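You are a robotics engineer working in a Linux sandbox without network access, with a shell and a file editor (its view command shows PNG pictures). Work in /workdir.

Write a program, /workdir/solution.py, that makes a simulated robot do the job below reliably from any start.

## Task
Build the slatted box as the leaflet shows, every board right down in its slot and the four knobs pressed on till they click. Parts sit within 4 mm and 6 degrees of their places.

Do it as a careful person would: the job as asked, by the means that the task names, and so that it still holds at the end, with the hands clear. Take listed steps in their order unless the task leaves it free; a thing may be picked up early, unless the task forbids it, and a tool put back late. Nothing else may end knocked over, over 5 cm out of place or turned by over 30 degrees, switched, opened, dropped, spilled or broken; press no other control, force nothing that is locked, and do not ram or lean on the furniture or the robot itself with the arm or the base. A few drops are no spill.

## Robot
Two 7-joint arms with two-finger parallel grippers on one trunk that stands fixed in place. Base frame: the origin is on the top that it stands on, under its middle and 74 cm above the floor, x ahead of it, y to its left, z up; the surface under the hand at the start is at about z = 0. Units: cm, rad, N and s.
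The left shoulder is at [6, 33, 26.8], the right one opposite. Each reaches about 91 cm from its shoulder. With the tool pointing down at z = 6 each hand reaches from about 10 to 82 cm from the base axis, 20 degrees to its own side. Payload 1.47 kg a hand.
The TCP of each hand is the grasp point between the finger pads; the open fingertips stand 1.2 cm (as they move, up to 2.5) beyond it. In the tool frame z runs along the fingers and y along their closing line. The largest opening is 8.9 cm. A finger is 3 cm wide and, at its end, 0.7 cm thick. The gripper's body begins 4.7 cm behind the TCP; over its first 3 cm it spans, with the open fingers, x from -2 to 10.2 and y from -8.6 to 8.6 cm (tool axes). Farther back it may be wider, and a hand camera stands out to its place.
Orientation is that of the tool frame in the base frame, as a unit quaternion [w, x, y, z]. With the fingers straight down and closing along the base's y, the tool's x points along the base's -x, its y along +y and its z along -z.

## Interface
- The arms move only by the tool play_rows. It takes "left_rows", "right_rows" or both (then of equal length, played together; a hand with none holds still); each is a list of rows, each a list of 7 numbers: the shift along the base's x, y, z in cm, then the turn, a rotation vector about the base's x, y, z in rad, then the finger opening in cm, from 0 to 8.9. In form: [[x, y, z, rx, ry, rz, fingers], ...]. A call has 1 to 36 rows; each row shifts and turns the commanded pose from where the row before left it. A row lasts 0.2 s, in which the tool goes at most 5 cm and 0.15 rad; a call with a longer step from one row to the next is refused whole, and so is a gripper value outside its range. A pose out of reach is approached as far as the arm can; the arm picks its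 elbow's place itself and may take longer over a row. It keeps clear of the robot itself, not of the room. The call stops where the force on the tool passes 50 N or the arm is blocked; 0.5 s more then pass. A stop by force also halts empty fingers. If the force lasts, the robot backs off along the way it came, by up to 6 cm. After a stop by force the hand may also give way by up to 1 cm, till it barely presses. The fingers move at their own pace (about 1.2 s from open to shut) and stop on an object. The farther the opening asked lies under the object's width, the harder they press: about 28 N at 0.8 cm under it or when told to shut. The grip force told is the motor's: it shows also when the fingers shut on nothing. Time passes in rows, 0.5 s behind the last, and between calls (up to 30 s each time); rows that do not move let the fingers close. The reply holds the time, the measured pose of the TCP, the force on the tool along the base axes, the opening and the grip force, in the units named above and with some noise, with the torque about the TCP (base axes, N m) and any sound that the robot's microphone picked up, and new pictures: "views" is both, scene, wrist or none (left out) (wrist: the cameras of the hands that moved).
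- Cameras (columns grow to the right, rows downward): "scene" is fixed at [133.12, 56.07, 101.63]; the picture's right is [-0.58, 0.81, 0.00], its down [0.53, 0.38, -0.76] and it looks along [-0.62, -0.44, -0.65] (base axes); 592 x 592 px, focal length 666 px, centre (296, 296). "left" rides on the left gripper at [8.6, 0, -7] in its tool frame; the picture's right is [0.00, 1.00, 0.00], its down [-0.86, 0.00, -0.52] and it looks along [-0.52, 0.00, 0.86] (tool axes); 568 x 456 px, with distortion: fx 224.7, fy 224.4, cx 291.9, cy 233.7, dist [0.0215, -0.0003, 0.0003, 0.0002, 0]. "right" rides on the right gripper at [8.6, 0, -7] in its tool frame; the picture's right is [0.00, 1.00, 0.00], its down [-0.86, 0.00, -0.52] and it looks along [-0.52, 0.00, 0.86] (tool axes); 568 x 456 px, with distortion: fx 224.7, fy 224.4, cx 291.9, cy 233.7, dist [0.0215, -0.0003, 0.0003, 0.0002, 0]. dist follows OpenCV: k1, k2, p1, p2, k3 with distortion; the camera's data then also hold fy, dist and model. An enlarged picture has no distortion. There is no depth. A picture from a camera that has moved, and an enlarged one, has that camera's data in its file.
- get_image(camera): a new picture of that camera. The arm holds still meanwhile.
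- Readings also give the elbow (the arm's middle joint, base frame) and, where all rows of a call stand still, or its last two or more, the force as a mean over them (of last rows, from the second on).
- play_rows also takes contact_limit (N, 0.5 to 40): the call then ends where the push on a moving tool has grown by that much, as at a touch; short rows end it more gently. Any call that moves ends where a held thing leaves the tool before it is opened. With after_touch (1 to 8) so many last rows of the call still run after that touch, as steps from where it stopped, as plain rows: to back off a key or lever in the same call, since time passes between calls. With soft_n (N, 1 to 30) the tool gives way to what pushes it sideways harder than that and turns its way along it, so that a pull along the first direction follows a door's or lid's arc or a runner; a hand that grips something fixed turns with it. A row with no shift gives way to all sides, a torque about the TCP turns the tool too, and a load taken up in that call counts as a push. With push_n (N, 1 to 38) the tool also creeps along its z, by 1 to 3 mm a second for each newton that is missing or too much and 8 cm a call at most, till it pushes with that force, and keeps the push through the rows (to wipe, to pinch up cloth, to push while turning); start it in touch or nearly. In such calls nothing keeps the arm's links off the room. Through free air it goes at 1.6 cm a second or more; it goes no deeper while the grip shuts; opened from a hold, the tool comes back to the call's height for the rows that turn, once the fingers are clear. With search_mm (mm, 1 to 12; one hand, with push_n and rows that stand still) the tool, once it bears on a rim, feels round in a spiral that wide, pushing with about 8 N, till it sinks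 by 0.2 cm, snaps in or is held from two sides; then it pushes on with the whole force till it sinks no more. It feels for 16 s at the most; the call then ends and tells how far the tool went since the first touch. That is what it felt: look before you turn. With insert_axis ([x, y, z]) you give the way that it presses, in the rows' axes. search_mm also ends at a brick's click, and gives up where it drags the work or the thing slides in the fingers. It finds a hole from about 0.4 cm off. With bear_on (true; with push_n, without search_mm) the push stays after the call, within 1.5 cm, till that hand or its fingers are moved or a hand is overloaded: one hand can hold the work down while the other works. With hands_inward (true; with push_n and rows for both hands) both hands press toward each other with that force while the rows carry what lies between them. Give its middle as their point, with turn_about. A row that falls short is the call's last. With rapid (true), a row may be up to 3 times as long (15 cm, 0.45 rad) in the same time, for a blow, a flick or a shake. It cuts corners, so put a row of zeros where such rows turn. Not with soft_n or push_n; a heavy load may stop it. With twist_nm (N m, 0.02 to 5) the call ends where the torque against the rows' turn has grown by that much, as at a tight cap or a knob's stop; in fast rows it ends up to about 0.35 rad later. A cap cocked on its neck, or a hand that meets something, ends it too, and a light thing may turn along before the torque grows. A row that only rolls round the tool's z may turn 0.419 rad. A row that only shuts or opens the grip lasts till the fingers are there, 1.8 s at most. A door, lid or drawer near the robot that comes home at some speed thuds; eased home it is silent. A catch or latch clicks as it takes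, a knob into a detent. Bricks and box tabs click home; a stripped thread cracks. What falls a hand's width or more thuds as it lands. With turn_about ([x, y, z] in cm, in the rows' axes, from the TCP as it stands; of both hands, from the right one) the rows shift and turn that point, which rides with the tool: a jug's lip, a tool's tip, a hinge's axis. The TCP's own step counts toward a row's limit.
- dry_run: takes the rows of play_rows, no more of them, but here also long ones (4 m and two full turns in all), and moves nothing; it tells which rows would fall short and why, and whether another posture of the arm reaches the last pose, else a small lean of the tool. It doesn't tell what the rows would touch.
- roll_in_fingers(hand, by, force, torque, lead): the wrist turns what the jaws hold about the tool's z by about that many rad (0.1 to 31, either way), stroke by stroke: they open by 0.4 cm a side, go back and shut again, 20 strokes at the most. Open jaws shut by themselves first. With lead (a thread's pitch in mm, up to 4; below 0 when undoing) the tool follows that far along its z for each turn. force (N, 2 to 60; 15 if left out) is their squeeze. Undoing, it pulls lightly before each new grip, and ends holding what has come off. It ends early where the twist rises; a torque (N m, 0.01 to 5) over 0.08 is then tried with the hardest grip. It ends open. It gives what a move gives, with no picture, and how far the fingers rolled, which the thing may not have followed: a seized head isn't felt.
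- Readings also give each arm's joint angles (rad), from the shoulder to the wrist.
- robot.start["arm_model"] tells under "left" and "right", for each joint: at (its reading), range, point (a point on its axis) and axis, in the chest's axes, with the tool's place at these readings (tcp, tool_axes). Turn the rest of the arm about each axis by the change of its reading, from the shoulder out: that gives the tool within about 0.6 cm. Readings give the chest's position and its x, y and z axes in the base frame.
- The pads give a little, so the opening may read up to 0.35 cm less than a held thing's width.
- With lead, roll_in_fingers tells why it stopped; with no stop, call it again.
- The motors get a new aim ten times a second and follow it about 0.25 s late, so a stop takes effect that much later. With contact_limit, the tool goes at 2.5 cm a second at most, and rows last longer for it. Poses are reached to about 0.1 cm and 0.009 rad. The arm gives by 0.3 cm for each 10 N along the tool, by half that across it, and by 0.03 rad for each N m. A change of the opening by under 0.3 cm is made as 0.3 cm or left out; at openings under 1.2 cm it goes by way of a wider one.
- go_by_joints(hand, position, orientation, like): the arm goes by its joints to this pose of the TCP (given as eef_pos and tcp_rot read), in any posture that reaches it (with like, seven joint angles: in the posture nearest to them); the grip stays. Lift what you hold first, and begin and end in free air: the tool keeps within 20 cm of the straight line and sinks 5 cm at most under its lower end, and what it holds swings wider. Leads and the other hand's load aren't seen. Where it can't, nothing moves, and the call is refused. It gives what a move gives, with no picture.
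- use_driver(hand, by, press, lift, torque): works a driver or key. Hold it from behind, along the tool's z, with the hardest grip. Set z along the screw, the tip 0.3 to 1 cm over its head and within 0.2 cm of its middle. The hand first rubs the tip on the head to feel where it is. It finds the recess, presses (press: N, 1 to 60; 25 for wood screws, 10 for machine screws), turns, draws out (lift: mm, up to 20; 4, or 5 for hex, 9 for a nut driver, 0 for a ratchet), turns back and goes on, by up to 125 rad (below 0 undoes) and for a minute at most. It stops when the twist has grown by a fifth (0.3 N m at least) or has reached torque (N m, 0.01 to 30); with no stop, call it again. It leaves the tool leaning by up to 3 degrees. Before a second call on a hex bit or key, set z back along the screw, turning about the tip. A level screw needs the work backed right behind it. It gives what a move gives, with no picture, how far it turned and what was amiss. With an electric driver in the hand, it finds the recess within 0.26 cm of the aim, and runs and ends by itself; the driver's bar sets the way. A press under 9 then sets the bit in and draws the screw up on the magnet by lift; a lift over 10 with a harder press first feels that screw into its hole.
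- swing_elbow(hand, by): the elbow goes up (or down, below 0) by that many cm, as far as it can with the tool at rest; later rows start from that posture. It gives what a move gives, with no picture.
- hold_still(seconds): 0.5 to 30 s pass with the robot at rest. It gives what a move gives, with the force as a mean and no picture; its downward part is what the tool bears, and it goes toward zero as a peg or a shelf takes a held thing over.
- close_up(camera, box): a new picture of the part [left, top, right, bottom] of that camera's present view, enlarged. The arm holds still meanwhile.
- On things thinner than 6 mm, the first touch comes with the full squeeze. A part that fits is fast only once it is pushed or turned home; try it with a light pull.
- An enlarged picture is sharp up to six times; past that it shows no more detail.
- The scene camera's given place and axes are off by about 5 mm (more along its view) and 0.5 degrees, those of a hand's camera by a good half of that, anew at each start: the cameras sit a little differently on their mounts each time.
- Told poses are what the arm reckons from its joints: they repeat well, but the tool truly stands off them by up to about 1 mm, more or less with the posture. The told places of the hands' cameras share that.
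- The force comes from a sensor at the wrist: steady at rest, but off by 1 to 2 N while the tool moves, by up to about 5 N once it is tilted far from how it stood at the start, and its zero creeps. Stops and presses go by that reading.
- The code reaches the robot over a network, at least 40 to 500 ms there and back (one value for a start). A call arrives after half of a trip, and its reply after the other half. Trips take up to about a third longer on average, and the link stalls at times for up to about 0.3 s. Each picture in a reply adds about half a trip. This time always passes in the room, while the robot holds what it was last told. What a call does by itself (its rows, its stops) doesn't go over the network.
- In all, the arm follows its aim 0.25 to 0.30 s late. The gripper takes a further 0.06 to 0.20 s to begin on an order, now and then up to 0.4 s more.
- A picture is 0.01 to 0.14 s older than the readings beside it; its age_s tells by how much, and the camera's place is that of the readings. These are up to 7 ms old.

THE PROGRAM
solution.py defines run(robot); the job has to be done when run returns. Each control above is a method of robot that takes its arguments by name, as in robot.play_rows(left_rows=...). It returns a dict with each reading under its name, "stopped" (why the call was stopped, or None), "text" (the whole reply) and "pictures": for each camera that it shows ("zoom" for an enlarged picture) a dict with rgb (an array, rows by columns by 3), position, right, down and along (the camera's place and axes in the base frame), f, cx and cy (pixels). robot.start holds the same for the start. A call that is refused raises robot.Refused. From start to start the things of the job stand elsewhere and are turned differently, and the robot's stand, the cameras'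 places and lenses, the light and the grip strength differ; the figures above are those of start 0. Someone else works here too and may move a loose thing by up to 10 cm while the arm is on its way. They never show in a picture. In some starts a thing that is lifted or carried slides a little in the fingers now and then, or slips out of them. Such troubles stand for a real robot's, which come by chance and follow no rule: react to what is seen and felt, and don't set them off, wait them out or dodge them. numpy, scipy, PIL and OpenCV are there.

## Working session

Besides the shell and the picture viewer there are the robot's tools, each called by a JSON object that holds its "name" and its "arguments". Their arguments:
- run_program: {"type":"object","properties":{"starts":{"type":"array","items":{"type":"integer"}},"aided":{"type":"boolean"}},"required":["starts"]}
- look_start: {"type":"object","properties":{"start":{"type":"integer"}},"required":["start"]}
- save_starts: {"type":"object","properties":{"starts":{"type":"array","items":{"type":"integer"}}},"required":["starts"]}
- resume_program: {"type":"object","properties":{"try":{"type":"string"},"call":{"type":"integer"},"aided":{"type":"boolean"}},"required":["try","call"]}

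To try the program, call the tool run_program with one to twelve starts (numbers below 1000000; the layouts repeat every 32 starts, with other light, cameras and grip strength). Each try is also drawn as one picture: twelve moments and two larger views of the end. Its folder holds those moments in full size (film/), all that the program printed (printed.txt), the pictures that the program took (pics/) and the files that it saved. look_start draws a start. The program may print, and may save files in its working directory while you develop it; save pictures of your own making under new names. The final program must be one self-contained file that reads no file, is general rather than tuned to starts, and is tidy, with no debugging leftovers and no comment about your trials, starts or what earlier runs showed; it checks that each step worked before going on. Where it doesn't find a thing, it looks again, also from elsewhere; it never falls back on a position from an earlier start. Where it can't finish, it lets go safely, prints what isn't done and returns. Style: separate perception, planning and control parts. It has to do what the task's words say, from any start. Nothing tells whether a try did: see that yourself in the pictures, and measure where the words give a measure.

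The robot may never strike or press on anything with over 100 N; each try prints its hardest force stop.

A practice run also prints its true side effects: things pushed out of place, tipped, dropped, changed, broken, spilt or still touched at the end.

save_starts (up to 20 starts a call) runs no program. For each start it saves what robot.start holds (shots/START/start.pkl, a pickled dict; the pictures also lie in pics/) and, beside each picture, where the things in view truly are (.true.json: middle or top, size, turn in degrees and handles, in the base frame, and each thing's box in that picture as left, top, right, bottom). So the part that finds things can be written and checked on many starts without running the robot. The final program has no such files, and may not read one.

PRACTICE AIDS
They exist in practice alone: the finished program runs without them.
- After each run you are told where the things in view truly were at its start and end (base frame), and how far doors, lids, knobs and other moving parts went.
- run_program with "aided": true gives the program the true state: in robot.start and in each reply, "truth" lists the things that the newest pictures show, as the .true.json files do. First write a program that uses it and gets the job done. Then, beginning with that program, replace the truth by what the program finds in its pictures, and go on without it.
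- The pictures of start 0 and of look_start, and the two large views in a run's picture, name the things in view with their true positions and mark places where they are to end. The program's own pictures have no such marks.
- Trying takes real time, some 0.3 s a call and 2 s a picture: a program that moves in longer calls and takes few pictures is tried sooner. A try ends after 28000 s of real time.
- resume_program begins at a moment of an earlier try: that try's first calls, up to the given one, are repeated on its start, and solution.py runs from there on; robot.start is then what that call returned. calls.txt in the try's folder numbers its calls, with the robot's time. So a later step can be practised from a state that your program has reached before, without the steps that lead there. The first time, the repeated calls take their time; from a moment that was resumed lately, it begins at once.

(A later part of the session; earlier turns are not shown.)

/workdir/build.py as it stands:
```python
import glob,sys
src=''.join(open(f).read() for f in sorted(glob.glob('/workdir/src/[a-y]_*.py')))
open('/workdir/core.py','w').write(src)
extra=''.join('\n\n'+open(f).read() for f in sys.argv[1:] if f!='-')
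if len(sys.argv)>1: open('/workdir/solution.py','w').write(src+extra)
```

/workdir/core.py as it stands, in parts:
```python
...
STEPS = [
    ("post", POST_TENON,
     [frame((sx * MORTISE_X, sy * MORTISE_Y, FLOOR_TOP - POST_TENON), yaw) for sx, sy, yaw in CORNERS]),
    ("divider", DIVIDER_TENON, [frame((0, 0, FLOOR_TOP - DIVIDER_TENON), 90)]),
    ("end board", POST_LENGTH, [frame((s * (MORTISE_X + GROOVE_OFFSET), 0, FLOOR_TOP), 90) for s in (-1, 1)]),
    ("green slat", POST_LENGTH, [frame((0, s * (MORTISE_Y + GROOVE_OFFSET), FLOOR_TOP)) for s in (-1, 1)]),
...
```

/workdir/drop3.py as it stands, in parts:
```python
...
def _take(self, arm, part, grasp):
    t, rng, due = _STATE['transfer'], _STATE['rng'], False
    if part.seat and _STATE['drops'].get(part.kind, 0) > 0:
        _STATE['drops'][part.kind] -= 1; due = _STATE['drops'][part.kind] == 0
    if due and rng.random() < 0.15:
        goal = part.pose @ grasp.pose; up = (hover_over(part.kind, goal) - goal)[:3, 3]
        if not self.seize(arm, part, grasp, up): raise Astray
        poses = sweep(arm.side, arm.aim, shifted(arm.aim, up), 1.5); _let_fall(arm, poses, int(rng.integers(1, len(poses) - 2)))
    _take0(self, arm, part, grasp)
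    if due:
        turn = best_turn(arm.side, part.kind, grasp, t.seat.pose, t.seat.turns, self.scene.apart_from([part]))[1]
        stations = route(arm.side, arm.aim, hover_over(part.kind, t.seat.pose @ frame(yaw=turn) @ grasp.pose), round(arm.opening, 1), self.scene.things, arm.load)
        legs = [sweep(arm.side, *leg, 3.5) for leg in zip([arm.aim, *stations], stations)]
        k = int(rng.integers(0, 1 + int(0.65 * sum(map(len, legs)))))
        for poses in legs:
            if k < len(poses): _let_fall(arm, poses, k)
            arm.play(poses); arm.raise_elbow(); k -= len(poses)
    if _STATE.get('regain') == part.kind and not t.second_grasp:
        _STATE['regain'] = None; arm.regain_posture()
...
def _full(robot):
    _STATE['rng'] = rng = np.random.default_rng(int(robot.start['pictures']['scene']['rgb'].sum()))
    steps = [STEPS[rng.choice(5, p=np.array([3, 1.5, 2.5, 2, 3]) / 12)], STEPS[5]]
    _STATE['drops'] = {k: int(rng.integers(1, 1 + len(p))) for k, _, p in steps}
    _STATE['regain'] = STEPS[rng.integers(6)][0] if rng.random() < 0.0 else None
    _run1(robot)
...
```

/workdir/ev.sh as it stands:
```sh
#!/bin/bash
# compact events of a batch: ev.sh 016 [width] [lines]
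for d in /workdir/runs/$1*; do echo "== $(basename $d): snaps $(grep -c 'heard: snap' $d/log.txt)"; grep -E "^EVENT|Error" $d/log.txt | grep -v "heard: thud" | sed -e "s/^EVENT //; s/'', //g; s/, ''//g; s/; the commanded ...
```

```bash
cd /workdir && ./ev.sh 031 170 400; grep -n "dragging" -A14 runs/031_start215/log.txt | grep -v "close_up\|fit \|ranked" | cut -c1-210 | head -60
```

```text
== 031_start210: snaps 0
before [30.7,-25.6,0.1];dragging knob (left,[30.7,-25.6,4.9],0,[7.9,4.3,0.0]);#42 ff knob -> True [38.4,-21.1,1.1] lean 0  E [-0.07,0.27,-0.05];#51 ff knob -> True [38.5,-21.2,1.2] lean 0  E [-0.04,0.22,-0.05];after True [38.5,-21.2,0.0] 0;before [37.5,-29.2,0.1];dragging knob (right,[37.5,-29.2,4.9],0,[9.0,0.7,0.0]);#64 ff knob -> True [46.1,-28.3,1.2] lean 0  E [0.03,0.25,-0.05];#72 ff knob -> True [46.1,-28.4,1.2] lean 0  E [0.03,0.22,-0.05];after True [46.1,-28.4,0.0] 0;before [36.5,-46.4,0.0];dragging knob (right,[36.5,-46.4,4.8],0,[2.5,8.7,0.0]);#86 ff knob -> True [39.0,-38.1,1.1] lean 0  E [0.09,0.12,-0.05];#97 ff knob -> True [39.0,-38.0,1.2] lean 0  E [0.05,0.16,-0.05];after True [39.0,-38.0,0.0] 0;regain [0.264,-0.564,-0.436,2.487,0.03,1.098,-1.288];regained [0.424,-0.126,0.01,1.567,0.003,1.702,-0.003];
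== 031_start215: snaps 0
before [24.9,-25.3,0.0];dragging knob (right,[25.0,-25.3,5.2],-30,[-1.4,0.5,0.0]);#44 ff knob -> True [23.7,-24.8,1.2] lean 0  E [0.07,-0.02,-0.05];#54 ff knob -> True [23.7,-24.8,1.2] lean 0  E [0.08,-0.03,-0.05];after True [23.7,-24.8,0.0] 0;before [35.5,-21.8,0.1];dragging knob (right,[35.5,-21.8,4.9],0,[7.5,-0.7,0.0]);#67 ff knob -> True [43.0,-22.5,1.2] lean 0  E [0.04,-0.08,-0.05];#77 ff knob -> True [43.1,-22.5,1.2] lean 0  E [0.08,-0.06,-0.05];after True [43.1,-22.5,0.0] 0;before [30.8,-28.0,0.0];dragging knob (left,[31.0,-28.4,5.0],10,[3.6,6.6,0.0]);#98 ff knob -> True [34.5,-21.6,1.2] lean 0  E [0.07,-0.06,-0.05];#108 ff knob -> True [34.4,-21.6,1.2] lean 0  E [0.05,-0.07,-0.05];after True [34.4,-21.6,0.0] 0;regain [0.665,-0.651,-0.325,2.557,0.063,1.134,-1.323];regained [0.475,-0.129,-0.031,1.569,-0.009,1.7,0.01];
47:EVENT dragging knob ('right', [25.0, -25.3, 5.2], -30, [-1.4, 0.5, 0.0])
48- #27 t=66.5 l 10x[-6.24, 26.12, 5.5] g8.9  -> [42.22, 23.85, 26.54] F[-0.5, -0.2, 0.2] T[0.02, -0.07, 0.01] op 8.88/0 el[1.0, 41.0, 55.0] 
49- #28 t=67.8 l 1x[0.0, 0.0, 0.0] g0.0 {'hand': 'left', 'by': 30} -> [42.26, 23.78, 26.51] F[-0.4, -0.3, 0.2] T[0.03, -0.06, 0.02] op 8.88/0 el[-0.0, 38.0, 56.0] left hand out of reach, approached as far as th
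50- #29 t=70.6 l 10x[-6.26, 26.22, 5.49] g8.9  -> [35.98, 50.05, 31.95] F[0.0, 0.1, 0.0] T[-0.02, 0.0, 0.0] op 8.88/0 el[-6.0, 41.0, 53.0] 
51- #30 t=72.3 l 1x[0.0, 0.0, 0.0] g0.0 {'hand': 'left', 'by': 30} -> [35.96, 50.01, 31.98] F[0.0, -0.2, 0.0] T[0.03, -0.01, 0.02] op 8.88/0 el[-2.0, 31.0, 55.0] left hand out of reach, approached as far as the
52- #31 t=75.3 r 11x[-10.98, 24.62, -14.02] g0.0  -> [24.96, -25.34, 17.99] F[-1.0, -0.8, 0.5] T[0.09, -0.16, -0.07] op 0.00/20 el[-2.0, -32.0, 56.0] 
53- #32 t=77.7 r 8x[0.03, 0.0, -11.32] g0.0  -> [24.99, -25.33, 6.65] F[-1.0, -1.0, 0.4] T[0.12, -0.14, -0.09] op 0.00/20 el[6.0, -32.0, 57.0] 
54- #33 t=80.1 r 11x[0.0, 0.0, -2.5] g0.0 {'contact_limit': 3} -> [25.01, -25.38, 5.17] F[-0.7, -1.0, 0.8] T[0.1, -0.11, -0.07] op 0.00/20 el[8.0, -32.0, 57.0] stopped in row 8 (right hand): TOUCH
55- #34 t=88.1 r 36x[-1.42, 0.49, 0.0] g0.0 {'push_n': 5, 'insert_axis': [0, 0, -1]} -> [23.68, -25.04, 5.17] F[0.0, -1.2, 3.5] T[0.16, -0.2, -0.11] op 0.00/19 el[7.0, -32.0, 56.0] 
56- #35 t=91.3 r 12x[0.0, 0.0, 19.33] g0.0  -> [23.56, -24.97, 24.39] F[-1.1, -1.2, 0.1] T[0.15, -0.15, -0.1] op 0.00/20 el[-5.0, -33.0, 55.0] 
57- #36 t=94.5 r 12x[8.75, -2.22, 0.54] g0.0  -> [32.36, -27.23, 24.96] F[-0.5, 0.3, 0.0] T[-0.04, -0.08, 0.01] op 0.00/20 el[-14.0, -27.0, 48.0] 
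58- #37 t=96.0 r 1x[0.0, 0.0, 0.0] g0.0 {'hand': 'right', 'by': 30} -> [32.37, -27.21, 24.95] F[-0.7, 0.4, 0.3] T[-0.04, -0.11, 0.02] op 0.00/21 el[-12.0, -36.0, 51.0] right hand out of reach, approached as far
60- #39 t=99.6 r 12x[4.76, 2.13, 0.02] g0.0  -> [37.15, -25.06, 24.88] F[0.1, 0.7, 0.9] T[-0.12, 0.04, -0.02] op 0.00/21 el[-8.0, -44.0, 51.0] 
61- #40 t=100.8 r 1x[0.0, 0.0, 0.0] g0.0 {'hand': 'right', 'by': 30} -> [37.11, -25.09, 24.89] F[-0.1, 0.7, 0.9] T[-0.12, 0.01, -0.02] op 0.00/21 el[-9.0, -41.0, 51.0] right hand out of reach, approached as far
--
84:EVENT dragging knob ('right', [35.5, -21.8, 4.9], 0, [7.5, -0.7, 0.0])
85- #55 t=136.6 r 12x[3.47, 0.67, -7.04] g0.0  -> [35.58, -21.82, 18.04] F[-0.2, 0.5, 0.6] T[-0.07, -0.04, 0.01] op 0.00/21 el[-3.0, -34.0, 55.0] 
86- #56 t=139.0 r 8x[-0.04, -0.01, -11.64] g0.0  -> [35.44, -21.85, 6.4] F[-0.5, 0.5, 0.5] T[-0.08, -0.08, 0.01] op 0.00/20 el[5.0, -32.0, 57.0] 
87- #57 t=141.5 r 11x[0.0, 0.0, -2.5] g0.0 {'contact_limit': 3} -> [35.47, -21.84, 4.76] F[-0.2, 0.5, 1.3] T[-0.07, -0.07, 0.0] op 0.00/20 el[7.0, -32.0, 56.0] stopped in row 9 (right hand): TOUCH
88- #58 t=149.5 r 36x[7.47, -0.68, 0.0] g0.0 {'push_n': 5, 'insert_axis': [0, 0, -1]} -> [43.02, -22.59, 4.79] F[-1.4, 0.9, 3.3] T[-0.06, -0.05, 0.01] op 0.00/19 el[13.0, -31.0, 56.0] 
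89- #59 t=152.7 r 12x[0.0, 0.0, 19.71] g0.0  -> [42.99, -22.59, 24.34] F[-0.5, 0.5, 0.1] T[-0.07, -0.07, 0.0] op 0.00/20 el[2.0, -33.0, 56.0] 
90- #60 t=156.3 r 14x[-6.12, -1.18, 0.56] g0.0  -> [36.92, -23.78, 24.84] F[-0.4, 0.8, -0.1] T[-0.1, -0.07, 0.0] op 0.00/21 el[-8.0, -29.0, 53.0] 
91- #61 t=157.5 r 1x[0.0, 0.0, 0.0] g0.0 {'hand': 'right', 'by': 30} -> [36.92, -23.77, 24.83] F[-0.3, 0.4, 0.0] T[-0.05, -0.06, 0.0] op 0.00/20 el[-7.0, -31.0, 53.0] right hand out of reach, approached as far 
93- #63 t=161.0 r 12x[-0.84, 2.16, 0.09] g0.0  -> [36.01, -21.55, 24.98] F[-0.2, 0.9, 1.1] T[-0.15, 0.02, -0.02] op 0.00/20 el[-9.0, -40.0, 52.0] 
94- #64 t=164.4 r 13x[-0.81, 2.13, 0.06] g0.0  -> [35.19, -19.39, 24.92] F[0.1, 0.0, 1.4] T[-0.07, -0.01, 0.01] op 0.00/20 el[-2.0, -46.0, 53.0] 
95- #65 t=165.9 r 1x[0.0, 0.0, 0.0] g0.0 {'hand': 'right', 'by': 30} -> [35.19, -19.38, 24.95] F[-0.3, 0.0, 1.3] T[-0.05, -0.05, 0.0] op 0.00/20 el[-5.0, -38.0, 54.0] right hand out of reach, approached as far 
--
116:EVENT dragging knob ('left', [31.0, -28.4, 5.0], 10, [3.6, 6.6, 0.0])
117- #78 t=198.0 r 15x[-7.04, -29.94, 7.06] g0.0  -> [36.05, -50.05, 31.95] F[-0.6, 0.6, 0.5] T[-0.09, -0.1, 0.0] op 0.00/20 el[-2.0, -31.0, 55.0] 
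118- #79 t=201.8 l 14x[-3.16, -39.79, -7.28] g0.0  -> [32.84, 10.23, 24.74] F[-0.3, -0.3, 0.0] T[0.03, -0.05, 0.02] op 0.00/20 el[-6.0, 32.0, 54.0] 
119- #80 t=203.0 l 1x[0.0, 0.0, 0.0] g0.0 {'hand': 'left', 'by': 30} -> [32.85, 10.27, 24.72] F[-0.5, -0.3, -0.2] T[0.03, -0.08, 0.01] op 0.00/20 el[-5.0, 34.0, 55.0] left hand out of reach, approached as far a
120- #81 t=206.4 l 13x[-2.96, -36.65, -6.72] g0.0  -> [29.8, -26.37, 17.96] F[-0.6, -0.3, -0.3] T[0.02, -0.09, 0.03] op 0.00/20 el[19.0, 18.0, 49.0] 
121- #82 t=207.6 l 1x[0.0, 0.0, 0.0] g0.0 {'hand': 'left', 'by': 30} -> [29.81, -26.33, 17.99] F[-0.7, -0.4, -0.4] T[0.05, -0.1, 0.03] op 0.00/20 el[17.0, 18.0, 50.0] left hand out of reach, approached as far a
122- #83 t=210.0 l 8x[1.23, -2.04, -11.5] g0.0  -> [31.11, -28.36, 6.54] F[-0.5, -0.2, -0.4] T[0.01, -0.06, 0.02] op 0.00/20 el[20.0, 13.0, 45.0] 
123- #84 t=212.7 l 11x[0.0, 0.0, -2.5] g0.0 {'contact_limit': 3} -> [31.1, -28.46, 4.97] F[-0.5, -0.4, 0.2] T[0.09, -0.1, 0.03] op 0.00/20 el[20.0, 13.0, 44.0] stopped in row 10 (left hand): TOUCH
124- #85 t=220.7 l 36x[3.61, 6.57, 0.0] g0.0 {'push_n': 5, 'insert_axis': [0, 0, -1]} -> [34.63, -22.16, 4.98] F[-1.6, -2.0, 4.6] T[0.07, -0.1, 0.04] op 0.00/19 el[21.0, 17.0, 47.0] 
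125- #86 t=223.9 l 12x[0.0, 0.0, 19.52] g0.0  -> [34.73, -21.92, 24.07] F[-0.6, -0.4, -0.3] T[0.05, -0.1, 0.02] op 0.00/20 el[17.0, 21.0, 52.0] 
126- #87 t=227.3 l 13x[0.66, 37.59, 4.15] g0.0  -> [35.46, 15.72, 28.17] F[-0.4, -0.3, -0.2] T[0.04, -0.04, 0.03] op 0.00/20 el[-5.0, 35.0, 54.0] 
127- #88 t=230.5 l 12x[0.58, 34.31, 3.8] g0.0  -> [36.0, 50.01, 32.12] F[0.1, -0.2, 0.0] T[0.03, 0.03, 0.0] op 0.00/20 el[-4.0, 34.0, 55.0] 
128- #89 t=231.6 l 1x[0.0, 0.0, 0.0] g0.0 {'hand': 'left', 'by': 30} -> [35.96, 49.94, 32.08] F[0.0, -0.3, 0.0] T[0.04, 0.01, 0.0] op 0.00/20 el[-4.0, 34.0, 55.0] left hand out of reach, approached as far as th
129- #90 t=234.6 r 11x[-2.62, 19.86, -6.98] g0.0  -> [33.37, -30.11, 24.96] F[-0.3, 0.9, 0.1] T[-0.12, -0.05, 0.0] op 0.00/20 el[-12.0, -23.0, 48.0] 
130- #91 t=236.2 r 1x[0.0, 0.0, 0.0] g0.0 {'hand': 'right', 'by': 30} -> [33.39, -30.15, 24.98] F[-0.6, 0.7, 0.2] T[-0.07, -0.09, 0.01] op 0.00/20 el[-10.0, -37.0, 51.0] right hand out of reach, approached as f
```

```bash
cd /workdir && cp -r src src_v27 && python - <<'E'
s=open('drop3.py').read()
s=s.replace("if due and rng.random() < 0.15:","if due and rng.random() < 0.4:").replace("int(0.65 * sum","int(0.5 * sum")
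s=s.replace("steps = [STEPS[rng.choice(5, p=np.array([3, 1.5, 2.5, 2, 3]) / 12)], STEPS[5]]","steps = [STEPS[i] for i in rng.choice(5, 2, replace=False, p=np.array([3, 1.5, 2.5, 2, 3]) / 12)] + [STEPS[5]]")
open('drop4.py','w').write(s)
E
python build.py hook.py drop4.py
```

```text
(no output)
```

{"name": "run_program", "arguments": {"starts": [179,210,182,183,184,185,186,187,188,189,190,191], "aided": true}}

```text
start 179: the program ran to its end; ended at 1468 s after 631 calls; force stops 0; side effects: none; picture: runs/032_start179/film.png
truly, at the start (base frame, cm): mortised floor board middle [58.4, -11.4, 0.9], turned 163.0 degrees; corner post middle [63.0, 29.5, 6.8], turned 153.0 degrees; corner post middle [65.8, 35.0, 6.8], turned 63.0 degrees; corner post middle [60.3, 37.8, 6.8], turned 153.0 degrees; corner post middle [57.5, 32.3, 6.8], turned -117.0 degrees; side slat middle [57.4, -35.8, 2.8], turned 83.0 degrees; side slat middle [65.8, -36.8, 2.8], turned 83.0 degrees; side slat middle [61.6, -36.3, 2.8], turned 83.0 degrees; side slat middle [53.3, -35.3, 2.8], turned 83.0 degrees; end board middle [54.6, 5.5, 5.4], turned -164.0 degrees; end board middle [52.3, 13.8, 5.4], turned -164.0 degrees; divider board middle [53.5, 9.6, 5.4], turned -164.0 degrees; post knob middle [35.2, -41.9, 1.2], turned 22.0 degrees; post knob middle [41.9, -29.8, 1.2], turned -130.0 degrees; post knob middle [42.0, -39.2, 1.2], turned 56.0 degrees; post knob middle [39.2, -19.6, 1.2], turned 6.0 degrees
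truly, at the end (base frame, cm): mortised floor board middle [58.4, -11.4, 0.9], turned 163.0 degrees; corner post middle [70.5, -8.6, 6.4], turned 163.0 degrees; corner post middle [46.4, -14.1, 6.4], turned -17.0 degrees; corner post middle [50.1, -2.3, 6.4], turned -107.0 degrees; corner post middle [66.8, -20.5, 6.4], turned 73.0 degrees; side slat middle [60.4, -5.2, 4.1], turned -17.0 degrees; side slat middle [56.5, -17.6, 4.1], turned -17.0 degrees; side slat middle [56.6, -17.5, 8.7], turned -17.0 degrees; side slat middle [60.4, -5.2, 8.7], turned -17.0 degrees; end board middle [68.9, -14.6, 6.4], turned -107.0 degrees; end board middle [48.0, -8.1, 6.4], turned 73.0 degrees; divider board middle [58.5, -11.4, 5.2], turned -107.0 degrees; post knob middle [46.4, -14.1, 12.4], turned 62.0 degrees; post knob middle [70.5, -8.6, 12.4], turned -106.0 degrees; post knob middle [66.8, -20.5, 12.4], turned 118.0 degrees; post knob middle [50.1, -2.3, 12.4], turned 28.0 degrees
calls 631 real 2087 cpu 184

start 210: the program ran to its end; ended at 927 s after 455 calls; force stops 0; side effects: none; picture: runs/032_start210/film.png
truly, at the start (base frame, cm): mortised floor board middle [56.4, -11.7, 0.9], turned 13.0 degrees; corner post middle [51.9, 28.2, 6.8], turned 149.0 degrees; corner post middle [55.1, 33.5, 6.8], turned 59.0 degrees; corner post middle [49.9, 36.7, 6.8], turned 149.0 degrees; corner post middle [46.6, 31.4, 6.8], turned -121.0 degrees; side slat middle [57.1, -43.6, 2.8], turned 114.0 degrees; side slat middle [64.7, -40.2, 2.8], turned 114.0 degrees; side slat middle [60.9, -41.9, 2.8], turned 114.0 degrees; side slat middle [53.2, -45.3, 2.8], turned 114.0 degrees; end board middle [63.6, 9.5, 5.4], turned -163.0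 degrees; end board middle [61.1, 17.7, 5.4], turned -163.0 degrees; divider board middle [62.4, 13.6, 5.4], turned -163.0 degrees; post knob middle [36.4, -46.6, 1.2], turned 173.0 degrees; post knob middle [30.6, -25.6, 1.2], turned 7.0 degrees; post knob middle [55.7, -27.3, 1.2], turned -60.0 degrees; post knob middle [37.3, -29.3, 1.2], turned -41.0 degrees
truly, at the end (base frame, cm): mortised floor board middle [56.4, -11.7, 0.9], turned 13.0 degrees; corner post middle [68.2, -15.4, 6.4], turned 102.0 degrees; corner post middle [47.3, -20.0, 6.4], turned 13.0 degrees; corner post middle [65.5, -3.3, 6.4], turned -168.0 degrees; corner post middle [44.6, -7.9, 6.4], turned -78.0 degrees; side slat middle [55.0, -5.3, 4.1], turned -167.0 degrees; side slat middle [57.8, -18.0, 4.1], turned -168.0 degrees; side slat middle [57.8, -17.9, 8.7], turned -167.0 degrees; side slat middle [55.1, -5.3, 8.7], turned -168.0 degrees; end board middle [67.2, -9.3, 6.4], turned -78.0 degrees; end board middle [45.6, -14.0, 6.4], turned 102.0 degrees; divider board middle [56.4, -11.7, 5.2], turned -77.0 degrees; post knob middle [68.2, -15.4, 12.4], turned -154.0 degrees; post knob middle [47.3, -20.0, 12.4], turned 50.0 degrees; post knob middle [65.5, -3.3, 12.4], turned -35.0 degrees; post knob middle [44.6, -7.9, 12.4], turned -11.0 degrees
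calls 455 real 1282 cpu 128

start 182: the program ran to its end; ended at 2580 s after 1186 calls; force stops 0; side effects: none; picture: runs/032_start182/film.png
truly, at the start (base frame, cm): mortised floor board middle [51.7, 0.2, 0.9], turned 64.0 degrees; corner post middle [48.2, 36.4, 6.8], turned 141.0 degrees; corner post middle [52.1, 41.3, 6.8], turned 51.0 degrees; corner post middle [47.2, 45.1, 6.8], turned 141.0 degrees; corner post middle [43.4, 40.3, 6.8], turned -129.0 degrees; side slat middle [59.2, -30.8, 2.8], turned 104.0 degrees; side slat middle [67.4, -28.7, 2.8], turned 104.0 degrees; side slat middle [63.3, -29.7, 2.8], turned 104.0 degrees; side slat middle [55.2, -31.8, 2.8], turned 104.0 degrees; end board middle [65.0, 22.6, 5.4], turned -164.0 degrees; end board middle [62.7, 30.9, 5.4], turned -164.0 degrees; divider board middle [63.8, 26.8, 5.4], turned -164.0 degrees; post knob middle [48.9, -45.2, 1.2], turned 169.0 degrees; post knob middle [43.3, -34.1, 1.2], turned -160.0 degrees; post knob middle [38.1, -23.3, 1.2], turned 146.0 degrees; post knob middle [48.3, -23.2, 1.2], turned 11.0 degrees
truly, at the end (base frame, cm): mortised floor board middle [51.7, 0.2, 0.9], turned 64.0 degrees; corner post middle [52.5, -12.2, 6.4], turned 63.0 degrees; corner post middle [50.9, 12.5, 6.4], turned -115.0 degrees; corner post middle [41.4, -6.6, 6.4], turned -27.0 degrees; corner post middle [62.0, 7.0, 6.4], turned 154.0 degrees; side slat middle [57.5, -2.8, 4.1], turned -117.0 degrees; side slat middle [45.9, 3.1, 4.1], turned -116.0 degrees; side slat middle [45.9, 3.1, 8.7], turned -116.0 degrees; side slat middle [57.5, -2.7, 8.7], turned -116.0 degrees; end board middle [56.5, 10.0, 6.4], turned 154.0 degrees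; end board middle [46.8, -9.6, 6.4], turned 153.0 degrees; divider board middle [51.7, 0.1, 5.2], turned 153.0 degrees; post knob middle [48.9, -45.2, 1.2], turned 169.0 degrees; post knob middle [43.3, 23.7, 1.3], turned -39.0 degrees; post knob middle [62.0, 7.0, 12.4], turned -173.0 degrees; post knob middle [48.3, -23.2, 1.2], turned 11.0 degrees
Can't go on: too many attempts at the next knob.
Not done: knob, 3 of 4.
calls 1186 real 2775 cpu 379

start 183: the program ran to its end; ended at 1294 s after 643 calls; force stops 0; side effects: none; picture: runs/032_start183/film.png
truly, at the start (base frame, cm): mortised floor board middle [46.9, -3.7, 0.9], turned 88.0 degrees; corner post middle [64.4, 33.3, 6.8], turned -149.0 degrees; corner post middle [61.1, 38.6, 6.8], turned 121.0 degrees; corner post middle [55.8, 35.4, 6.8], turned -149.0 degrees; corner post middle [59.1, 30.1, 6.8], turned -59.0 degrees; side slat middle [48.5, -36.3, 2.8], turned 58.0 degrees; side slat middle [55.7, -40.7, 2.8], turned 58.0 degrees; side slat middle [52.1, -38.5, 2.8], turned 58.0 degrees; side slat middle [45.0, -34.1, 2.8], turned 58.0 degrees; end board middle [55.9, 13.2, 5.4], turned 172.0 degrees; end board middle [57.2, 21.7, 5.4], turned 172.0 degrees; divider board middle [56.5, 17.5, 5.4], turned 172.0 degrees; post knob middle [33.7, -38.8, 1.2], turned -35.0 degrees; post knob middle [25.0, -25.1, 1.2], turned -83.0 degrees; post knob middle [30.8, -27.8, 1.2], turned 43.0 degrees; post knob middle [35.5, -21.6, 1.2], turned -79.0 degrees
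truly, at the end (base frame, cm): mortised floor board middle [46.8, -3.7, 0.9], turned 88.0 degrees; corner post middle [53.4, 6.8, 6.4], turned 178.0 degrees; corner post middle [52.7, -14.6, 6.4], turned 88.0 degrees; corner post middle [41.0, 7.2, 6.4], turned -92.0 degrees; corner post middle [40.3, -14.2, 6.4], turned -2.0 degrees; side slat middle [53.4, -3.9, 4.1], turned 88.0 degrees; side slat middle [40.3, -3.5, 4.1], turned 88.0 degrees; side slat middle [40.4, -3.5, 8.7], turned 88.0 degrees; side slat middle [53.4, -3.8, 8.7], turned 88.0 degrees; end board middle [47.3, 7.3, 6.4], turned 178.0 degrees; end board middle [46.5, -14.7, 6.4], turned 178.0 degrees; divider board middle [46.8, -3.7, 5.2], turned -2.0 degrees; post knob middle [52.7, -14.6, 12.4], turned 8.0 degrees; post knob middle [41.0, 7.2, 12.4], turned -52.0 degrees; post knob middle [40.3, -14.2, 12.4], turned 32.0 degrees; post knob middle [53.4, 6.8, 12.4], turned -50.0 degrees
calls 643 real 1923 cpu 212

start 184: the program ran to its end; ended at 1199 s after 549 calls; force stops 0; side effects: none; picture: runs/032_start184/film.png
truly, at the start (base frame, cm): mortised floor board middle [56.0, -17.6, 0.9], turned -173.0 degrees; corner post middle [65.4, 23.2, 6.8], turned 175.0 degrees; corner post middle [65.9, 29.3, 6.8], turned 85.0 degrees; corner post middle [59.7, 29.8, 6.8], turned 175.0 degrees; corner post middle [59.2, 23.7, 6.8], turned -95.0 degrees; side slat middle [58.6, -45.0, 2.8], turned 116.0 degrees; side slat middle [66.1, -41.3, 2.8], turned 116.0 degrees; side slat middle [62.4, -43.1, 2.8], turned 116.0 degrees; side slat middle [54.9, -46.9, 2.8], turned 116.0 degrees; end board middle [60.1, 2.9, 5.4], turned 174.0 degrees; end board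 middle [61.0, 11.4, 5.4], turned 174.0 degrees; divider board middle [60.6, 7.2, 5.4], turned 174.0 degrees; post knob middle [34.0, -60.2, 1.2], turned -160.0 degrees; post knob middle [37.2, -49.2, 1.2], turned 22.0 degrees; post knob middle [25.6, -40.8, 1.2], turned 86.0 degrees; post knob middle [43.7, -33.1, 1.2], turned -124.0 degrees
truly, at the end (base frame, cm): mortised floor board middle [56.0, -17.6, 0.9], turned -173.0 degrees; corner post middle [44.7, -12.7, 6.4], turned -84.0 degrees; corner post middle [67.4, -22.6, 6.4], turned 97.0 degrees; corner post middle [66.0, -10.3, 6.4], turned -173.0 degrees; corner post middle [46.1, -25.0, 6.4], turned 6.0 degrees; side slat middle [55.4, -11.3, 4.1], turned -173.0 degrees; side slat middle [56.8, -24.1, 4.1], turned -173.0 degrees; side slat middle [56.9, -24.1, 8.7], turned -173.0 degrees; side slat middle [55.4, -11.2, 8.7], turned -173.0 degrees; end board middle [67.0, -16.4, 6.4], turned -84.0 degrees; end board middle [45.2, -18.9, 6.4], turned 97.0 degrees; divider board middle [56.1, -17.7, 5.2], turned -83.0 degrees; post knob middle [66.0, -10.3, 12.4], turned -94.0 degrees; post knob middle [67.5, -22.6, 12.4], turned 59.0 degrees; post knob middle [46.1, -25.0, 12.4], turned 119.0 degrees; post knob middle [44.7, -12.7, 12.4], turned -112.0 degrees
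calls 549 real 1661 cpu 169

start 185: the program ran to its end; ended at 801 s after 375 calls; force stops 0; side effects: none; picture: runs/032_start185/film.png
truly, at the start (base frame, cm): mortised floor board middle [54.9, 2.8, 0.9], turned 104.0 degrees; corner post middle [56.4, 44.5, 6.8], turned 148.0 degrees; corner post middle [59.7, 49.8, 6.8], turned 58.0 degrees; corner post middle [54.5, 53.0, 6.8], turned 148.0 degrees; corner post middle [51.2, 47.8, 6.8], turned -122.0 degrees; side slat middle [55.5, -27.1, 2.8], turned 120.0 degrees; side slat middle [62.8, -23.0, 2.8], turned 120.0 degrees; side slat middle [59.2, -25.0, 2.8], turned 120.0 degrees; side slat middle [51.9, -29.2, 2.8], turned 120.0 degrees; end board middle [61.1, 26.6, 5.4], turned 175.0 degrees; end board middle [61.9, 35.2, 5.4], turned 175.0 degrees; divider board middle [61.5, 30.9, 5.4], turned 175.0 degrees; post knob middle [27.8, -28.2, 1.2], turned 119.0 degrees; post knob middle [42.4, -17.9, 1.2], turned 102.0 degrees; post knob middle [40.5, -23.0, 1.2], turned 174.0 degrees; post knob middle [37.0, -7.0, 1.2], turned 176.0 degrees
truly, at the end (base frame, cm): mortised floor board middle [54.9, 2.8, 0.9], turned 104.0 degrees; corner post middle [58.2, 14.7, 6.4], turned -166.0 degrees; corner post middle [46.2, 11.6, 6.4], turned -75.0 degrees; corner post middle [51.5, -9.1, 6.4], turned 14.0 degrees; corner post middle [63.5, -6.0, 6.4], turned 104.0 degrees; side slat middle [61.1, 4.5, 4.1], turned 104.0 degrees; side slat middle [48.6, 1.2, 4.1], turned -76.0 degrees; side slat middle [59.1, -25.1, 2.8], turned 120.0 degrees; side slat middle [51.4, -21.2, 3.6], turned 174.0 degrees; end board middle [57.5, -7.8, 6.4], turned -166.0 degrees; end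 board middle [52.1, 13.4, 6.4], turned -165.0 degrees; divider board middle [54.9, 2.8, 5.2], turned -166.0 degrees; post knob middle [27.8, -28.2, 1.2], turned 119.0 degrees; post knob middle [41.6, -16.5, 1.2], turned 101.0 degrees; post knob middle [40.5, -23.0, 1.2], turned 174.0 degrees; post knob middle [37.0, -7.0, 1.2], turned 176.0 degrees
Can't go on: the cream slat that has fallen can't be found.
Not done: cream slat, 2 of 2.
Not done: knob, 4 of 4.
calls 375 real 1153 cpu 146

start 186: the program ran to its end; ended at 1006 s after 491 calls; force stops 0; side effects: none; picture: runs/032_start186/film.png
truly, at the start (base frame, cm): mortised floor board middle [54.7, -14.1, 0.9], turned 148.0 degrees; corner post middle [55.8, 21.0, 6.8], turned 148.0 degrees; corner post middle [59.1, 26.2, 6.8], turned 58.0 degrees; corner post middle [53.9, 29.6, 6.8], turned 148.0 degrees; corner post middle [50.6, 24.3, 6.8], turned -122.0 degrees; side slat middle [57.5, -43.9, 2.8], turned 126.0 degrees; side slat middle [64.4, -39.0, 2.8], turned 126.0 degrees; side slat middle [61.0, -41.4, 2.8], turned 126.0 degrees; side slat middle [54.1, -46.3, 2.8], turned 126.0 degrees; end board middle [53.5, 4.1, 5.4], turned -180.0 degrees; end board middle [53.5, 12.7, 5.4], turned -180.0 degrees; divider board middle [53.5, 8.4, 5.4], turned -180.0 degrees; post knob middle [27.7, -41.7, 1.2], turned -14.0 degrees; post knob middle [39.0, -51.3, 1.2], turned -161.0 degrees; post knob middle [41.4, -33.3, 1.2], turned -147.0 degrees; post knob middle [33.2, -37.0, 1.2], turned 175.0 degrees
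truly, at the end (base frame, cm): mortised floor board middle [54.7, -14.1, 0.9], turned 149.0 degrees; corner post middle [67.1, -14.5, 6.4], turned 149.0 degrees; corner post middle [42.3, -13.8, 6.4], turned -31.0 degrees; corner post middle [48.8, -3.3, 6.4], turned -122.0 degrees; corner post middle [60.6, -25.0, 6.4], turned 59.0 degrees; side slat middle [58.1, -8.6, 4.1], turned 148.0 degrees; side slat middle [51.4, -19.7, 4.1], turned 149.0 degrees; side slat middle [51.3, -19.7, 8.7], turned 149.0 degrees; side slat middle [58.1, -8.7, 8.7], turned 148.0 degrees; end board middle [64.1, -19.9, 6.4], turned -122.0 degrees; end board middle [45.4, -8.4, 6.4], turned 58.0 degrees; divider board middle [54.7, -14.1, 5.2], turned -121.0 degrees; post knob middle [42.3, -13.8, 12.4], turned 31.0 degrees; post knob middle [60.6, -25.0, 12.4], turned -128.0 degrees; post knob middle [67.1, -14.5, 12.4], turned -134.0 degrees; post knob middle [48.8, -3.3, 12.4], turned -145.0 degrees
calls 491 real 1388 cpu 145

start 187: the program ran to its end; ended at 270 s after 129 calls; force stops 0; side effects: none; picture: runs/032_start187/film.png
truly, at the start (base frame, cm): mortised floor board middle [52.2, -4.6, 0.9], turned 10.0 degrees; corner post middle [53.2, 38.2, 6.8], turned -144.0 degrees; corner post middle [49.6, 43.2, 6.8], turned 126.0 degrees; corner post middle [44.5, 39.6, 6.8], turned -144.0 degrees; corner post middle [48.1, 34.5, 6.8], turned -54.0 degrees; side slat middle [62.5, -28.8, 2.8], turned 97.0 degrees; side slat middle [70.8, -27.8, 2.8], turned 97.0 degrees; side slat middle [66.6, -28.3, 2.8], turned 97.0 degrees; side slat middle [58.3, -29.3, 2.8], turned 97.0 degrees; end board middle [53.1, 17.6, 5.4], turned 143.0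 degrees; end board middle [58.2, 24.6, 5.4], turned 143.0 degrees; divider board middle [55.6, 21.1, 5.4], turned 143.0 degrees; post knob middle [33.5, -43.4, 1.2], turned -39.0 degrees; post knob middle [38.6, -28.4, 1.2], turned 124.0 degrees; post knob middle [41.3, -20.6, 1.2], turned -139.0 degrees; post knob middle [35.3, -22.8, 1.2], turned 145.0 degrees
truly, at the end (base frame, cm): mortised floor board middle [52.2, -4.6, 0.9], turned 10.0 degrees; corner post middle [42.8, -12.6, 6.4], turned -171.0 degrees; corner post middle [63.9, -9.0, 6.4], turned 100.0 degrees; corner post middle [48.2, 37.6, 3.5], turned -114.0 degrees; corner post middle [50.3, 30.6, 3.3], turned 126.0 degrees; side slat middle [62.5, -28.8, 2.8], turned 97.0 degrees; side slat middle [70.8, -27.8, 2.8], turned 97.0 degrees; side slat middle [66.6, -28.3, 2.8], turned 97.0 degrees; side slat middle [58.3, -29.3, 2.8], turned 97.0 degrees; end board middle [53.1, 17.6, 5.4], turned 143.0 degrees; end board middle [58.5, 23.9, 5.4], turned 143.0 degrees; divider board middle [55.6, 21.1, 5.4], turned 143.0 degrees; post knob middle [33.5, -43.4, 1.2], turned -39.0 degrees; post knob middle [38.6, -28.4, 1.2], turned 124.0 degrees; post knob middle [41.3, -20.6, 1.2], turned -139.0 degrees; post knob middle [35.3, -22.8, 1.2], turned 145.0 degrees
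Can't go on: lost sight of the post holder.
Not done: post, 3 of 4.
Not done: divider, 1 of 1.
Not done: end board, 2 of 2.
Not done: green slat, 2 of 2.
Not done: cream slat, 2 of 2.
Not done: knob, 4 of 4.
calls 129 real 368 cpu 42

start 188: the program ran to its end; ended at 611 s after 301 calls; force stops 0; side effects: none; picture: runs/032_start188/film.png
truly, at the start (base frame, cm): mortised floor board middle [56.5, -3.4, 0.9], turned -109.0 degrees; corner post middle [63.2, 30.4, 6.8], turned 151.0 degrees; corner post middle [66.2, 35.9, 6.8], turned 61.0 degrees; corner post middle [60.7, 38.8, 6.8], turned 151.0 degrees; corner post middle [57.8, 33.4, 6.8], turned -119.0 degrees; side slat middle [58.6, -36.8, 2.8], turned 109.0 degrees; side slat middle [66.5, -34.0, 2.8], turned 109.0 degrees; side slat middle [62.5, -35.4, 2.8], turned 109.0 degrees; side slat middle [54.6, -38.2, 2.8], turned 109.0 degrees; end board middle [52.2, 15.0, 5.4], turned 178.0 degrees; end board middle [52.4, 23.6, 5.4], turned 178.0 degrees; divider board middle [52.3, 19.3, 5.4], turned 178.0 degrees; post knob middle [40.6, -46.5, 1.2], turned -19.0 degrees; post knob middle [42.0, -29.0, 1.2], turned 67.0 degrees; post knob middle [42.9, -35.3, 1.2], turned 67.0 degrees; post knob middle [41.3, -22.6, 1.2], turned 6.0 degrees
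truly, at the end (base frame, cm): mortised floor board middle [56.5, -3.4, 0.9], turned -109.0 degrees; corner post middle [65.8, 4.8, 6.4], turned 161.0 degrees; corner post middle [47.2, -11.5, 6.4], turned -19.0 degrees; corner post middle [58.9, -15.5, 6.4], turned 71.0 degrees; corner post middle [54.1, 8.7, 6.4], turned -109.0 degrees; side slat middle [58.6, -36.8, 2.8], turned 109.0 degrees; side slat middle [66.5, -34.0, 2.8], turned 109.0 degrees; side slat middle [62.5, -35.4, 2.8], turned 109.0 degrees; side slat middle [54.6, -38.2, 2.8], turned 109.0 degrees; end board middle [52.2, 15.0, 5.4], turned 178.0 degrees; end board middle [52.4, 23.6, 5.4], turned 178.0 degrees; divider board middle [56.3, -3.3, 6.0], turned 161.0 degrees; post knob middle [40.6, -46.5, 1.2], turned -19.0 degrees; post knob middle [42.0, -29.0, 1.2], turned 67.0 degrees; post knob middle [42.9, -35.3, 1.2], turned 67.0 degrees; post knob middle [41.3, -22.6, 1.2], turned 6.0 degrees
Can't go on: the divider that has fallen can't be found.
Not done: divider, 1 of 1.
Not done: end board, 2 of 2.
Not done: green slat, 2 of 2.
Not done: cream slat, 2 of 2.
Not done: knob, 4 of 4.
calls 301 real 812 cpu 87

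start 189: the program ran to its end; ended at 1098 s after 514 calls; force stops 0; side effects: none; picture: runs/032_start189/film.png
truly, at the start (base frame, cm): mortised floor board middle [52.4, 4.4, 0.9], turned 100.0 degrees; corner post middle [54.3, 41.3, 6.8], turned 174.0 degrees; corner post middle [55.0, 47.5, 6.8], turned 84.0 degrees; corner post middle [48.8, 48.1, 6.8], turned 174.0 degrees; corner post middle [48.1, 42.0, 6.8], turned -96.0 degrees; side slat middle [51.7, -24.0, 2.8], turned 81.0 degrees; side slat middle [60.0, -25.3, 2.8], turned 81.0 degrees; side slat middle [55.9, -24.6, 2.8], turned 81.0 degrees; side slat middle [47.6, -23.3, 2.8], turned 81.0 degrees; end board middle [61.9, 23.9, 5.4], turned 164.0 degrees; end board middle [64.3, 32.2, 5.4], turned 164.0 degrees; divider board middle [63.1, 28.0, 5.4], turned 164.0 degrees; post knob middle [28.1, -36.2, 1.2], turned 27.0 degrees; post knob middle [41.9, -37.0, 1.2], turned -92.0 degrees; post knob middle [27.2, -20.2, 1.2], turned -122.0 degrees; post knob middle [37.9, -5.4, 1.2], turned -4.0 degrees
truly, at the end (base frame, cm): mortised floor board middle [52.3, 4.4, 0.9], turned 100.0 degrees; corner post middle [60.3, -5.0, 6.4], turned 100.0 degrees; corner post middle [48.0, -7.2, 6.4], turned 10.0 degrees; corner post middle [56.6, 16.0, 6.4], turned -170.0 degrees; corner post middle [44.4, 13.9, 6.4], turned -80.0 degrees; side slat middle [58.7, 5.6, 4.1], turned 100.0 degrees; side slat middle [45.9, 3.3, 4.1], turned 100.0 degrees; side slat middle [45.9, 3.3, 8.7], turned 100.0 degrees; side slat middle [58.7, 5.5, 8.7], turned 100.0 degrees; end board middle [54.3, -6.4, 6.4], turned -170.0 degrees; end board middle [50.4, 15.2, 6.4], turned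 -170.0 degrees; divider board middle [52.3, 4.4, 5.2], turned -170.0 degrees; post knob middle [48.0, -7.2, 12.4], turned 57.0 degrees; post knob middle [60.3, -5.0, 12.4], turned -66.0 degrees; post knob middle [56.6, 16.0, 12.4], turned -53.0 degrees; post knob middle [44.4, 13.9, 12.4], turned 25.0 degrees
calls 514 real 1501 cpu 137

start 190: the program ran to its end; ended at 1948 s after 891 calls; force stops 0; side effects: none; picture: runs/032_start190/film.png
truly, at the start (base frame, cm): mortised floor board middle [53.4, -9.0, 0.9], turned -10.0 degrees; corner post middle [46.2, 34.1, 6.8], turned 153.0 degrees; corner post middle [49.0, 39.6, 6.8], turned 63.0 degrees; corner post middle [43.5, 42.4, 6.8], turned 153.0 degrees; corner post middle [40.7, 36.9, 6.8], turned -117.0 degrees; side slat middle [60.3, -32.2, 2.8], turned 68.0 degrees; side slat middle [68.2, -35.3, 2.8], turned 68.0 degrees; side slat middle [64.3, -33.7, 2.8], turned 68.0 degrees; side slat middle [56.4, -30.6, 2.8], turned 68.0 degrees; end board middle [46.4, 18.2, 5.4], turned 143.0 degrees; end board middle [51.6, 25.0, 5.4], turned 143.0 degrees; divider board middle [49.0, 21.6, 5.4], turned 143.0 degrees; post knob middle [23.2, -36.0, 1.2], turned 65.0 degrees; post knob middle [26.1, -27.6, 1.2], turned -89.0 degrees; post knob middle [45.3, -35.0, 1.2], turned -86.0 degrees; post knob middle [37.7, -25.8, 1.2], turned -60.0 degrees
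truly, at the end (base frame, cm): mortised floor board middle [53.4, -9.0, 0.9], turned -10.0 degrees; corner post middle [65.0, -4.7, 6.4], turned 170.0 degrees; corner post middle [62.9, -16.9, 6.4], turned 80.0 degrees; corner post middle [41.8, -13.2, 6.4], turned -9.0 degrees; corner post middle [43.9, -1.0, 6.4], turned -99.0 degrees; side slat middle [52.3, -15.3, 4.1], turned -10.0 degrees; side slat middle [54.5, -2.6, 4.1], turned -10.0 degrees; side slat middle [54.6, -2.5, 8.7], turned -10.0 degrees; side slat middle [52.3, -15.3, 8.7], turned -10.0 degrees; end board middle [64.2, -10.8, 6.4], turned -100.0 degrees; end board middle [42.6, -7.0, 6.4], turned 80.0 degrees; divider board middle [53.4, -9.0, 5.2], turned 80.0 degrees; post knob middle [62.9, -16.9, 12.4], turned 174.0 degrees; post knob middle [43.9, -1.0, 12.4], turned 172.0 degrees; post knob middle [65.0, -4.7, 12.4], turned -67.0 degrees; post knob middle [41.8, -13.2, 12.4], turned 80.0 degrees
calls 891 real 2409 cpu 296

start 191: the program ran to its end; ended at 1204 s after 565 calls; force stops 0; side effects: none; picture: runs/032_start191/film.png
truly, at the start (base frame, cm): mortised floor board middle [58.0, 0.6, 0.9], turned 131.0 degrees; corner post middle [46.4, 40.3, 6.8], turned -163.0 degrees; corner post middle [44.6, 46.2, 6.8], turned 107.0 degrees; corner post middle [38.7, 44.5, 6.8], turned -163.0 degrees; corner post middle [40.5, 38.5, 6.8], turned -73.0 degrees; side slat middle [47.9, -30.0, 2.8], turned 83.0 degrees; side slat middle [56.3, -31.0, 2.8], turned 83.0 degrees; side slat middle [52.1, -30.5, 2.8], turned 83.0 degrees; side slat middle [43.8, -29.5, 2.8], turned 83.0 degrees; end board middle [48.0, 21.6, 5.4], turned 155.0 degrees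; end board middle [51.7, 29.4, 5.4], turned 155.0 degrees; divider board middle [49.9, 25.5, 5.4], turned 155.0 degrees; post knob middle [25.4, -44.3, 1.2], turned 45.0 degrees; post knob middle [33.3, -35.7, 1.2], turned -112.0 degrees; post knob middle [28.4, -25.3, 1.2], turned -160.0 degrees; post knob middle [39.8, -12.1, 1.2], turned 156.0 degrees
truly, at the end (base frame, cm): mortised floor board middle [58.0, 0.6, 0.9], turned 131.0 degrees; corner post middle [69.7, -3.4, 6.4], turned 132.0 degrees; corner post middle [60.4, -11.6, 6.4], turned 40.0 degrees; corner post middle [55.6, 12.7, 6.4], turned -139.0 degrees; corner post middle [46.3, 4.5, 6.4], turned -48.0 degrees; side slat middle [62.9, 4.9, 4.1], turned -49.0 degrees; side slat middle [53.2, -3.7, 4.1], turned -49.0 degrees; side slat middle [53.1, -3.7, 8.7], turned -49.0 degrees; side slat middle [63.0, 4.8, 8.7], turned 131.0 degrees; end board middle [65.3, -7.6, 6.4], turned -139.0 degrees; end board middle [50.8, 8.9, 6.4], turned -138.0 degrees; divider board middle [58.0, 0.6, 5.2], turned -139.0 degrees; post knob middle [46.3, 4.5, 12.4], turned 118.0 degrees; post knob middle [60.4, -11.6, 12.4], turned -84.0 degrees; post knob middle [55.6, 12.7, 12.4], turned -53.0 degrees; post knob middle [69.7, -3.4, 12.4], turned 150.0 degrees
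calls 565 real 1788 cpu 153
```

```bash
cd /workdir && for s in 187 188 185; do ./ev.sh 032_start$s 150 70; done
```

```text
== 032_start187: snaps 0
#41 lower post short 0.79;DROP post [44.0,40.0,21.0];#64 misfit [post] -> inf;#64 misfit [post] -> inf;#64 ff post -> True [58.4,41.9,2.5] lean 104  E [-0.06,0.06,-0.05];#71 ff post -> True [58.4,41.9,2.5] lean 104  E [0.05,0.09,-0.05];rescue left post rims True tilt -14 roll -1 grasp [1.3,-0.0,4.4] -> ([0.0,0.0,9.4],0) [43.0,-13.0,1.0] cost 7.8 0s;#109 track [post] -> False;regain [-0.178,-0.052,0.236,1.723,0.012,1.47,1.623];regained [0.431,-0.129,0.007,1.571,-0.002,1.698,0.0];
== 032_start188: snaps 0
DROP post [57.0,12.0,24.0];#79 misfit [post] -> inf;#79 misfit [post] -> inf;#79 misfit [post] -> inf;#79 ff post -> True [57.2,6.5,3.1] lean 91  E [0.04,-0.02,-0.1];#86 ff post -> True [57.3,6.5,3.1] lean 90  E [-0.04,0.02,-0.14];rescue left post rims True tilt -0 roll -0 grasp [-1.3,0.0,2.9] -> ([0.0,0.0,10.2],0) [47.0,-11.0,1.0] cost 8.3 2s;#169 t=343 [56.47,-3.45,24.48] (left hand): the held thing left the tool;regain [0.096,0.469,0.7,1.525,-0.412,1.108,0.548];regained [-0.012,-0.129,0.009,1.569,0.003,1.703,-0.005];#181 misfit [divider] -> 1.43;#181 misfit [divider] -> inf;#181 ff divider -> True [56.6,-3.3,6.3] lean 174  E [-0.23,0.05,-0.36];#188 ff divider -> False [56.6,-3.3,6.3] lean 174  E [-0.23,0.05,-0.36];#194 misfit [divider] -> 1.52;#194 misfit [divider] -> inf;#194 ff divider -> True [55.2,-5.8,7.1] lean 47  E [0.09,2.68,-1.23];#203 ff divider -> False [55.2,-5.8,7.1] lean 47  E [0.09,2.68,-1.23];#209 misfit [divider] -> 0.38;#209 find_seated [divider,divider] -> True;#214 misfit [divider] -> 1.48;#222 press_down [divider] -> 0.85;#222 confirm [divider] -> False;#236 ff divider -> True [56.2,-3.1,6.3] lean 179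  E [-0.2,-0.13,-0.31];#243 ff divider -> False [56.2,-3.1,6.3] lean 179  E [-0.2,-0.13,-0.31];#249 ff divider -> True [55.2,-5.9,7.1] lean 47  E [0.05,2.71,-1.26];#258 ff divider -> False [55.2,-5.9,7.1] lean 47  E [0.05,2.71,-1.26];#264 ff divider -> True [56.5,0.2,8.4] lean 81  E [3.09,-2.13,1.96];#272 ff divider -> False [56.5,0.2,8.4] lean 81  E [3.09,-2.13,1.96];#277 ff divider -> True [55.1,-5.5,6.4] lean 37  E [0.36,2.2,-1.08];#285 ff divider -> False [55.1,-5.5,6.4] lean 37  E [0.36,2.2,-1.08];#291 ff divider -> True [56.3,-3.2,6.7] lean 171  E [-0.02,-0.04,-0.69];#299 ff divider -> False [56.3,-3.2,6.7] lean 171  E [-0.02,-0.04,-0.69];regain [0.14,0.374,0.414,1.562,0.119,1.171,-1.36];regained [0.396,-0.133,0.037,1.573,0.002,1.7,-0.003];
== 032_start185: snaps 0
#83 lower post short 1.05;#117 t=235 [54.74,2.85,15.79] (left hand): the held thing left the tool;#125 find_seated [divider,divider] -> True;DROP end board [61.0,22.0,25.0];#142 misfit [end board] -> inf;#142 ff end board -> True [66.9,15.2,0.4] lean 89  E [0.02,0.03,-0.01];#149 ff end board -> True [66.9,15.3,0.4] lean 90  E [-0.04,-0.02,-0.06];rescue None 0s;righting left lean 90 grasp tilt 0 world tilt 180 -> [31.0,18.0,0.0] lean 90 cost 1.1;#174 ff end board -> True [36.6,18.0,0.4] lean 90  E [-0.01,-0.03,-0.1];#183 ff end board -> True [36.6,18.0,0.4] lean 90  E [-0.0,-0.04,-0.09];rescue right end board rims True tilt 20 roll 0 grasp [-0.7,2.4,2.8] -> ([4.0,0.0,8.2],30) [61.0,27.0,1.0] cost 19.3 2s;DROP cream slat [55.0,-21.0,24.0];#313 misfit [cream slat] -> inf;#313 ff cream slat -> True [51.5,-21.2,4.4] lean 62  E [-0.38,0.66,0.37];#320 ff cream slat -> False [51.5,-21.2,4.4] lean 62  E [-0.38,0.66,0.37];#325 misfit [cream slat] -> inf;#325 ff cream slat -> True [52.3,-20.7,5.4] lean 28  E [-1.45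,-0.09,1.52];#333 ff cream slat -> False [52.3,-20.7,5.4] lean 28  E [-1.45,-0.09,1.52];#338 misfit [cream slat] -> inf;#338 ff cream slat -> True [51.1,-21.5,4.7] lean 39  E [-0.07,0.93,0.69];#346 ff cream slat -> False [51.1,-21.5,4.7] lean 39  E [-0.07,0.93,0.69];#351 misfit [cream slat] -> inf;#351 ff cream slat -> True [52.3,-21.5,5.3] lean 55  E [1.52,-1.13,0.47];#359 ff cream slat -> False [52.3,-21.5,5.3] lean 55  E [1.52,-1.13,0.47];#365 misfit [cream slat] -> inf;#365 ff cream slat -> True [51.4,-21.6,4.2] lean 57  E [0.17,-0.69,0.01];#373 ff cream slat -> False [51.4,-21.6,4.2] lean 57  E [0.17,-0.69,0.01];regain [0.372,-0.04,-0.183,2.051,0.281,1.093,-1.492];regained [0.414,-0.129,0.021,1.567,0.002,1.703,-0.002];
```

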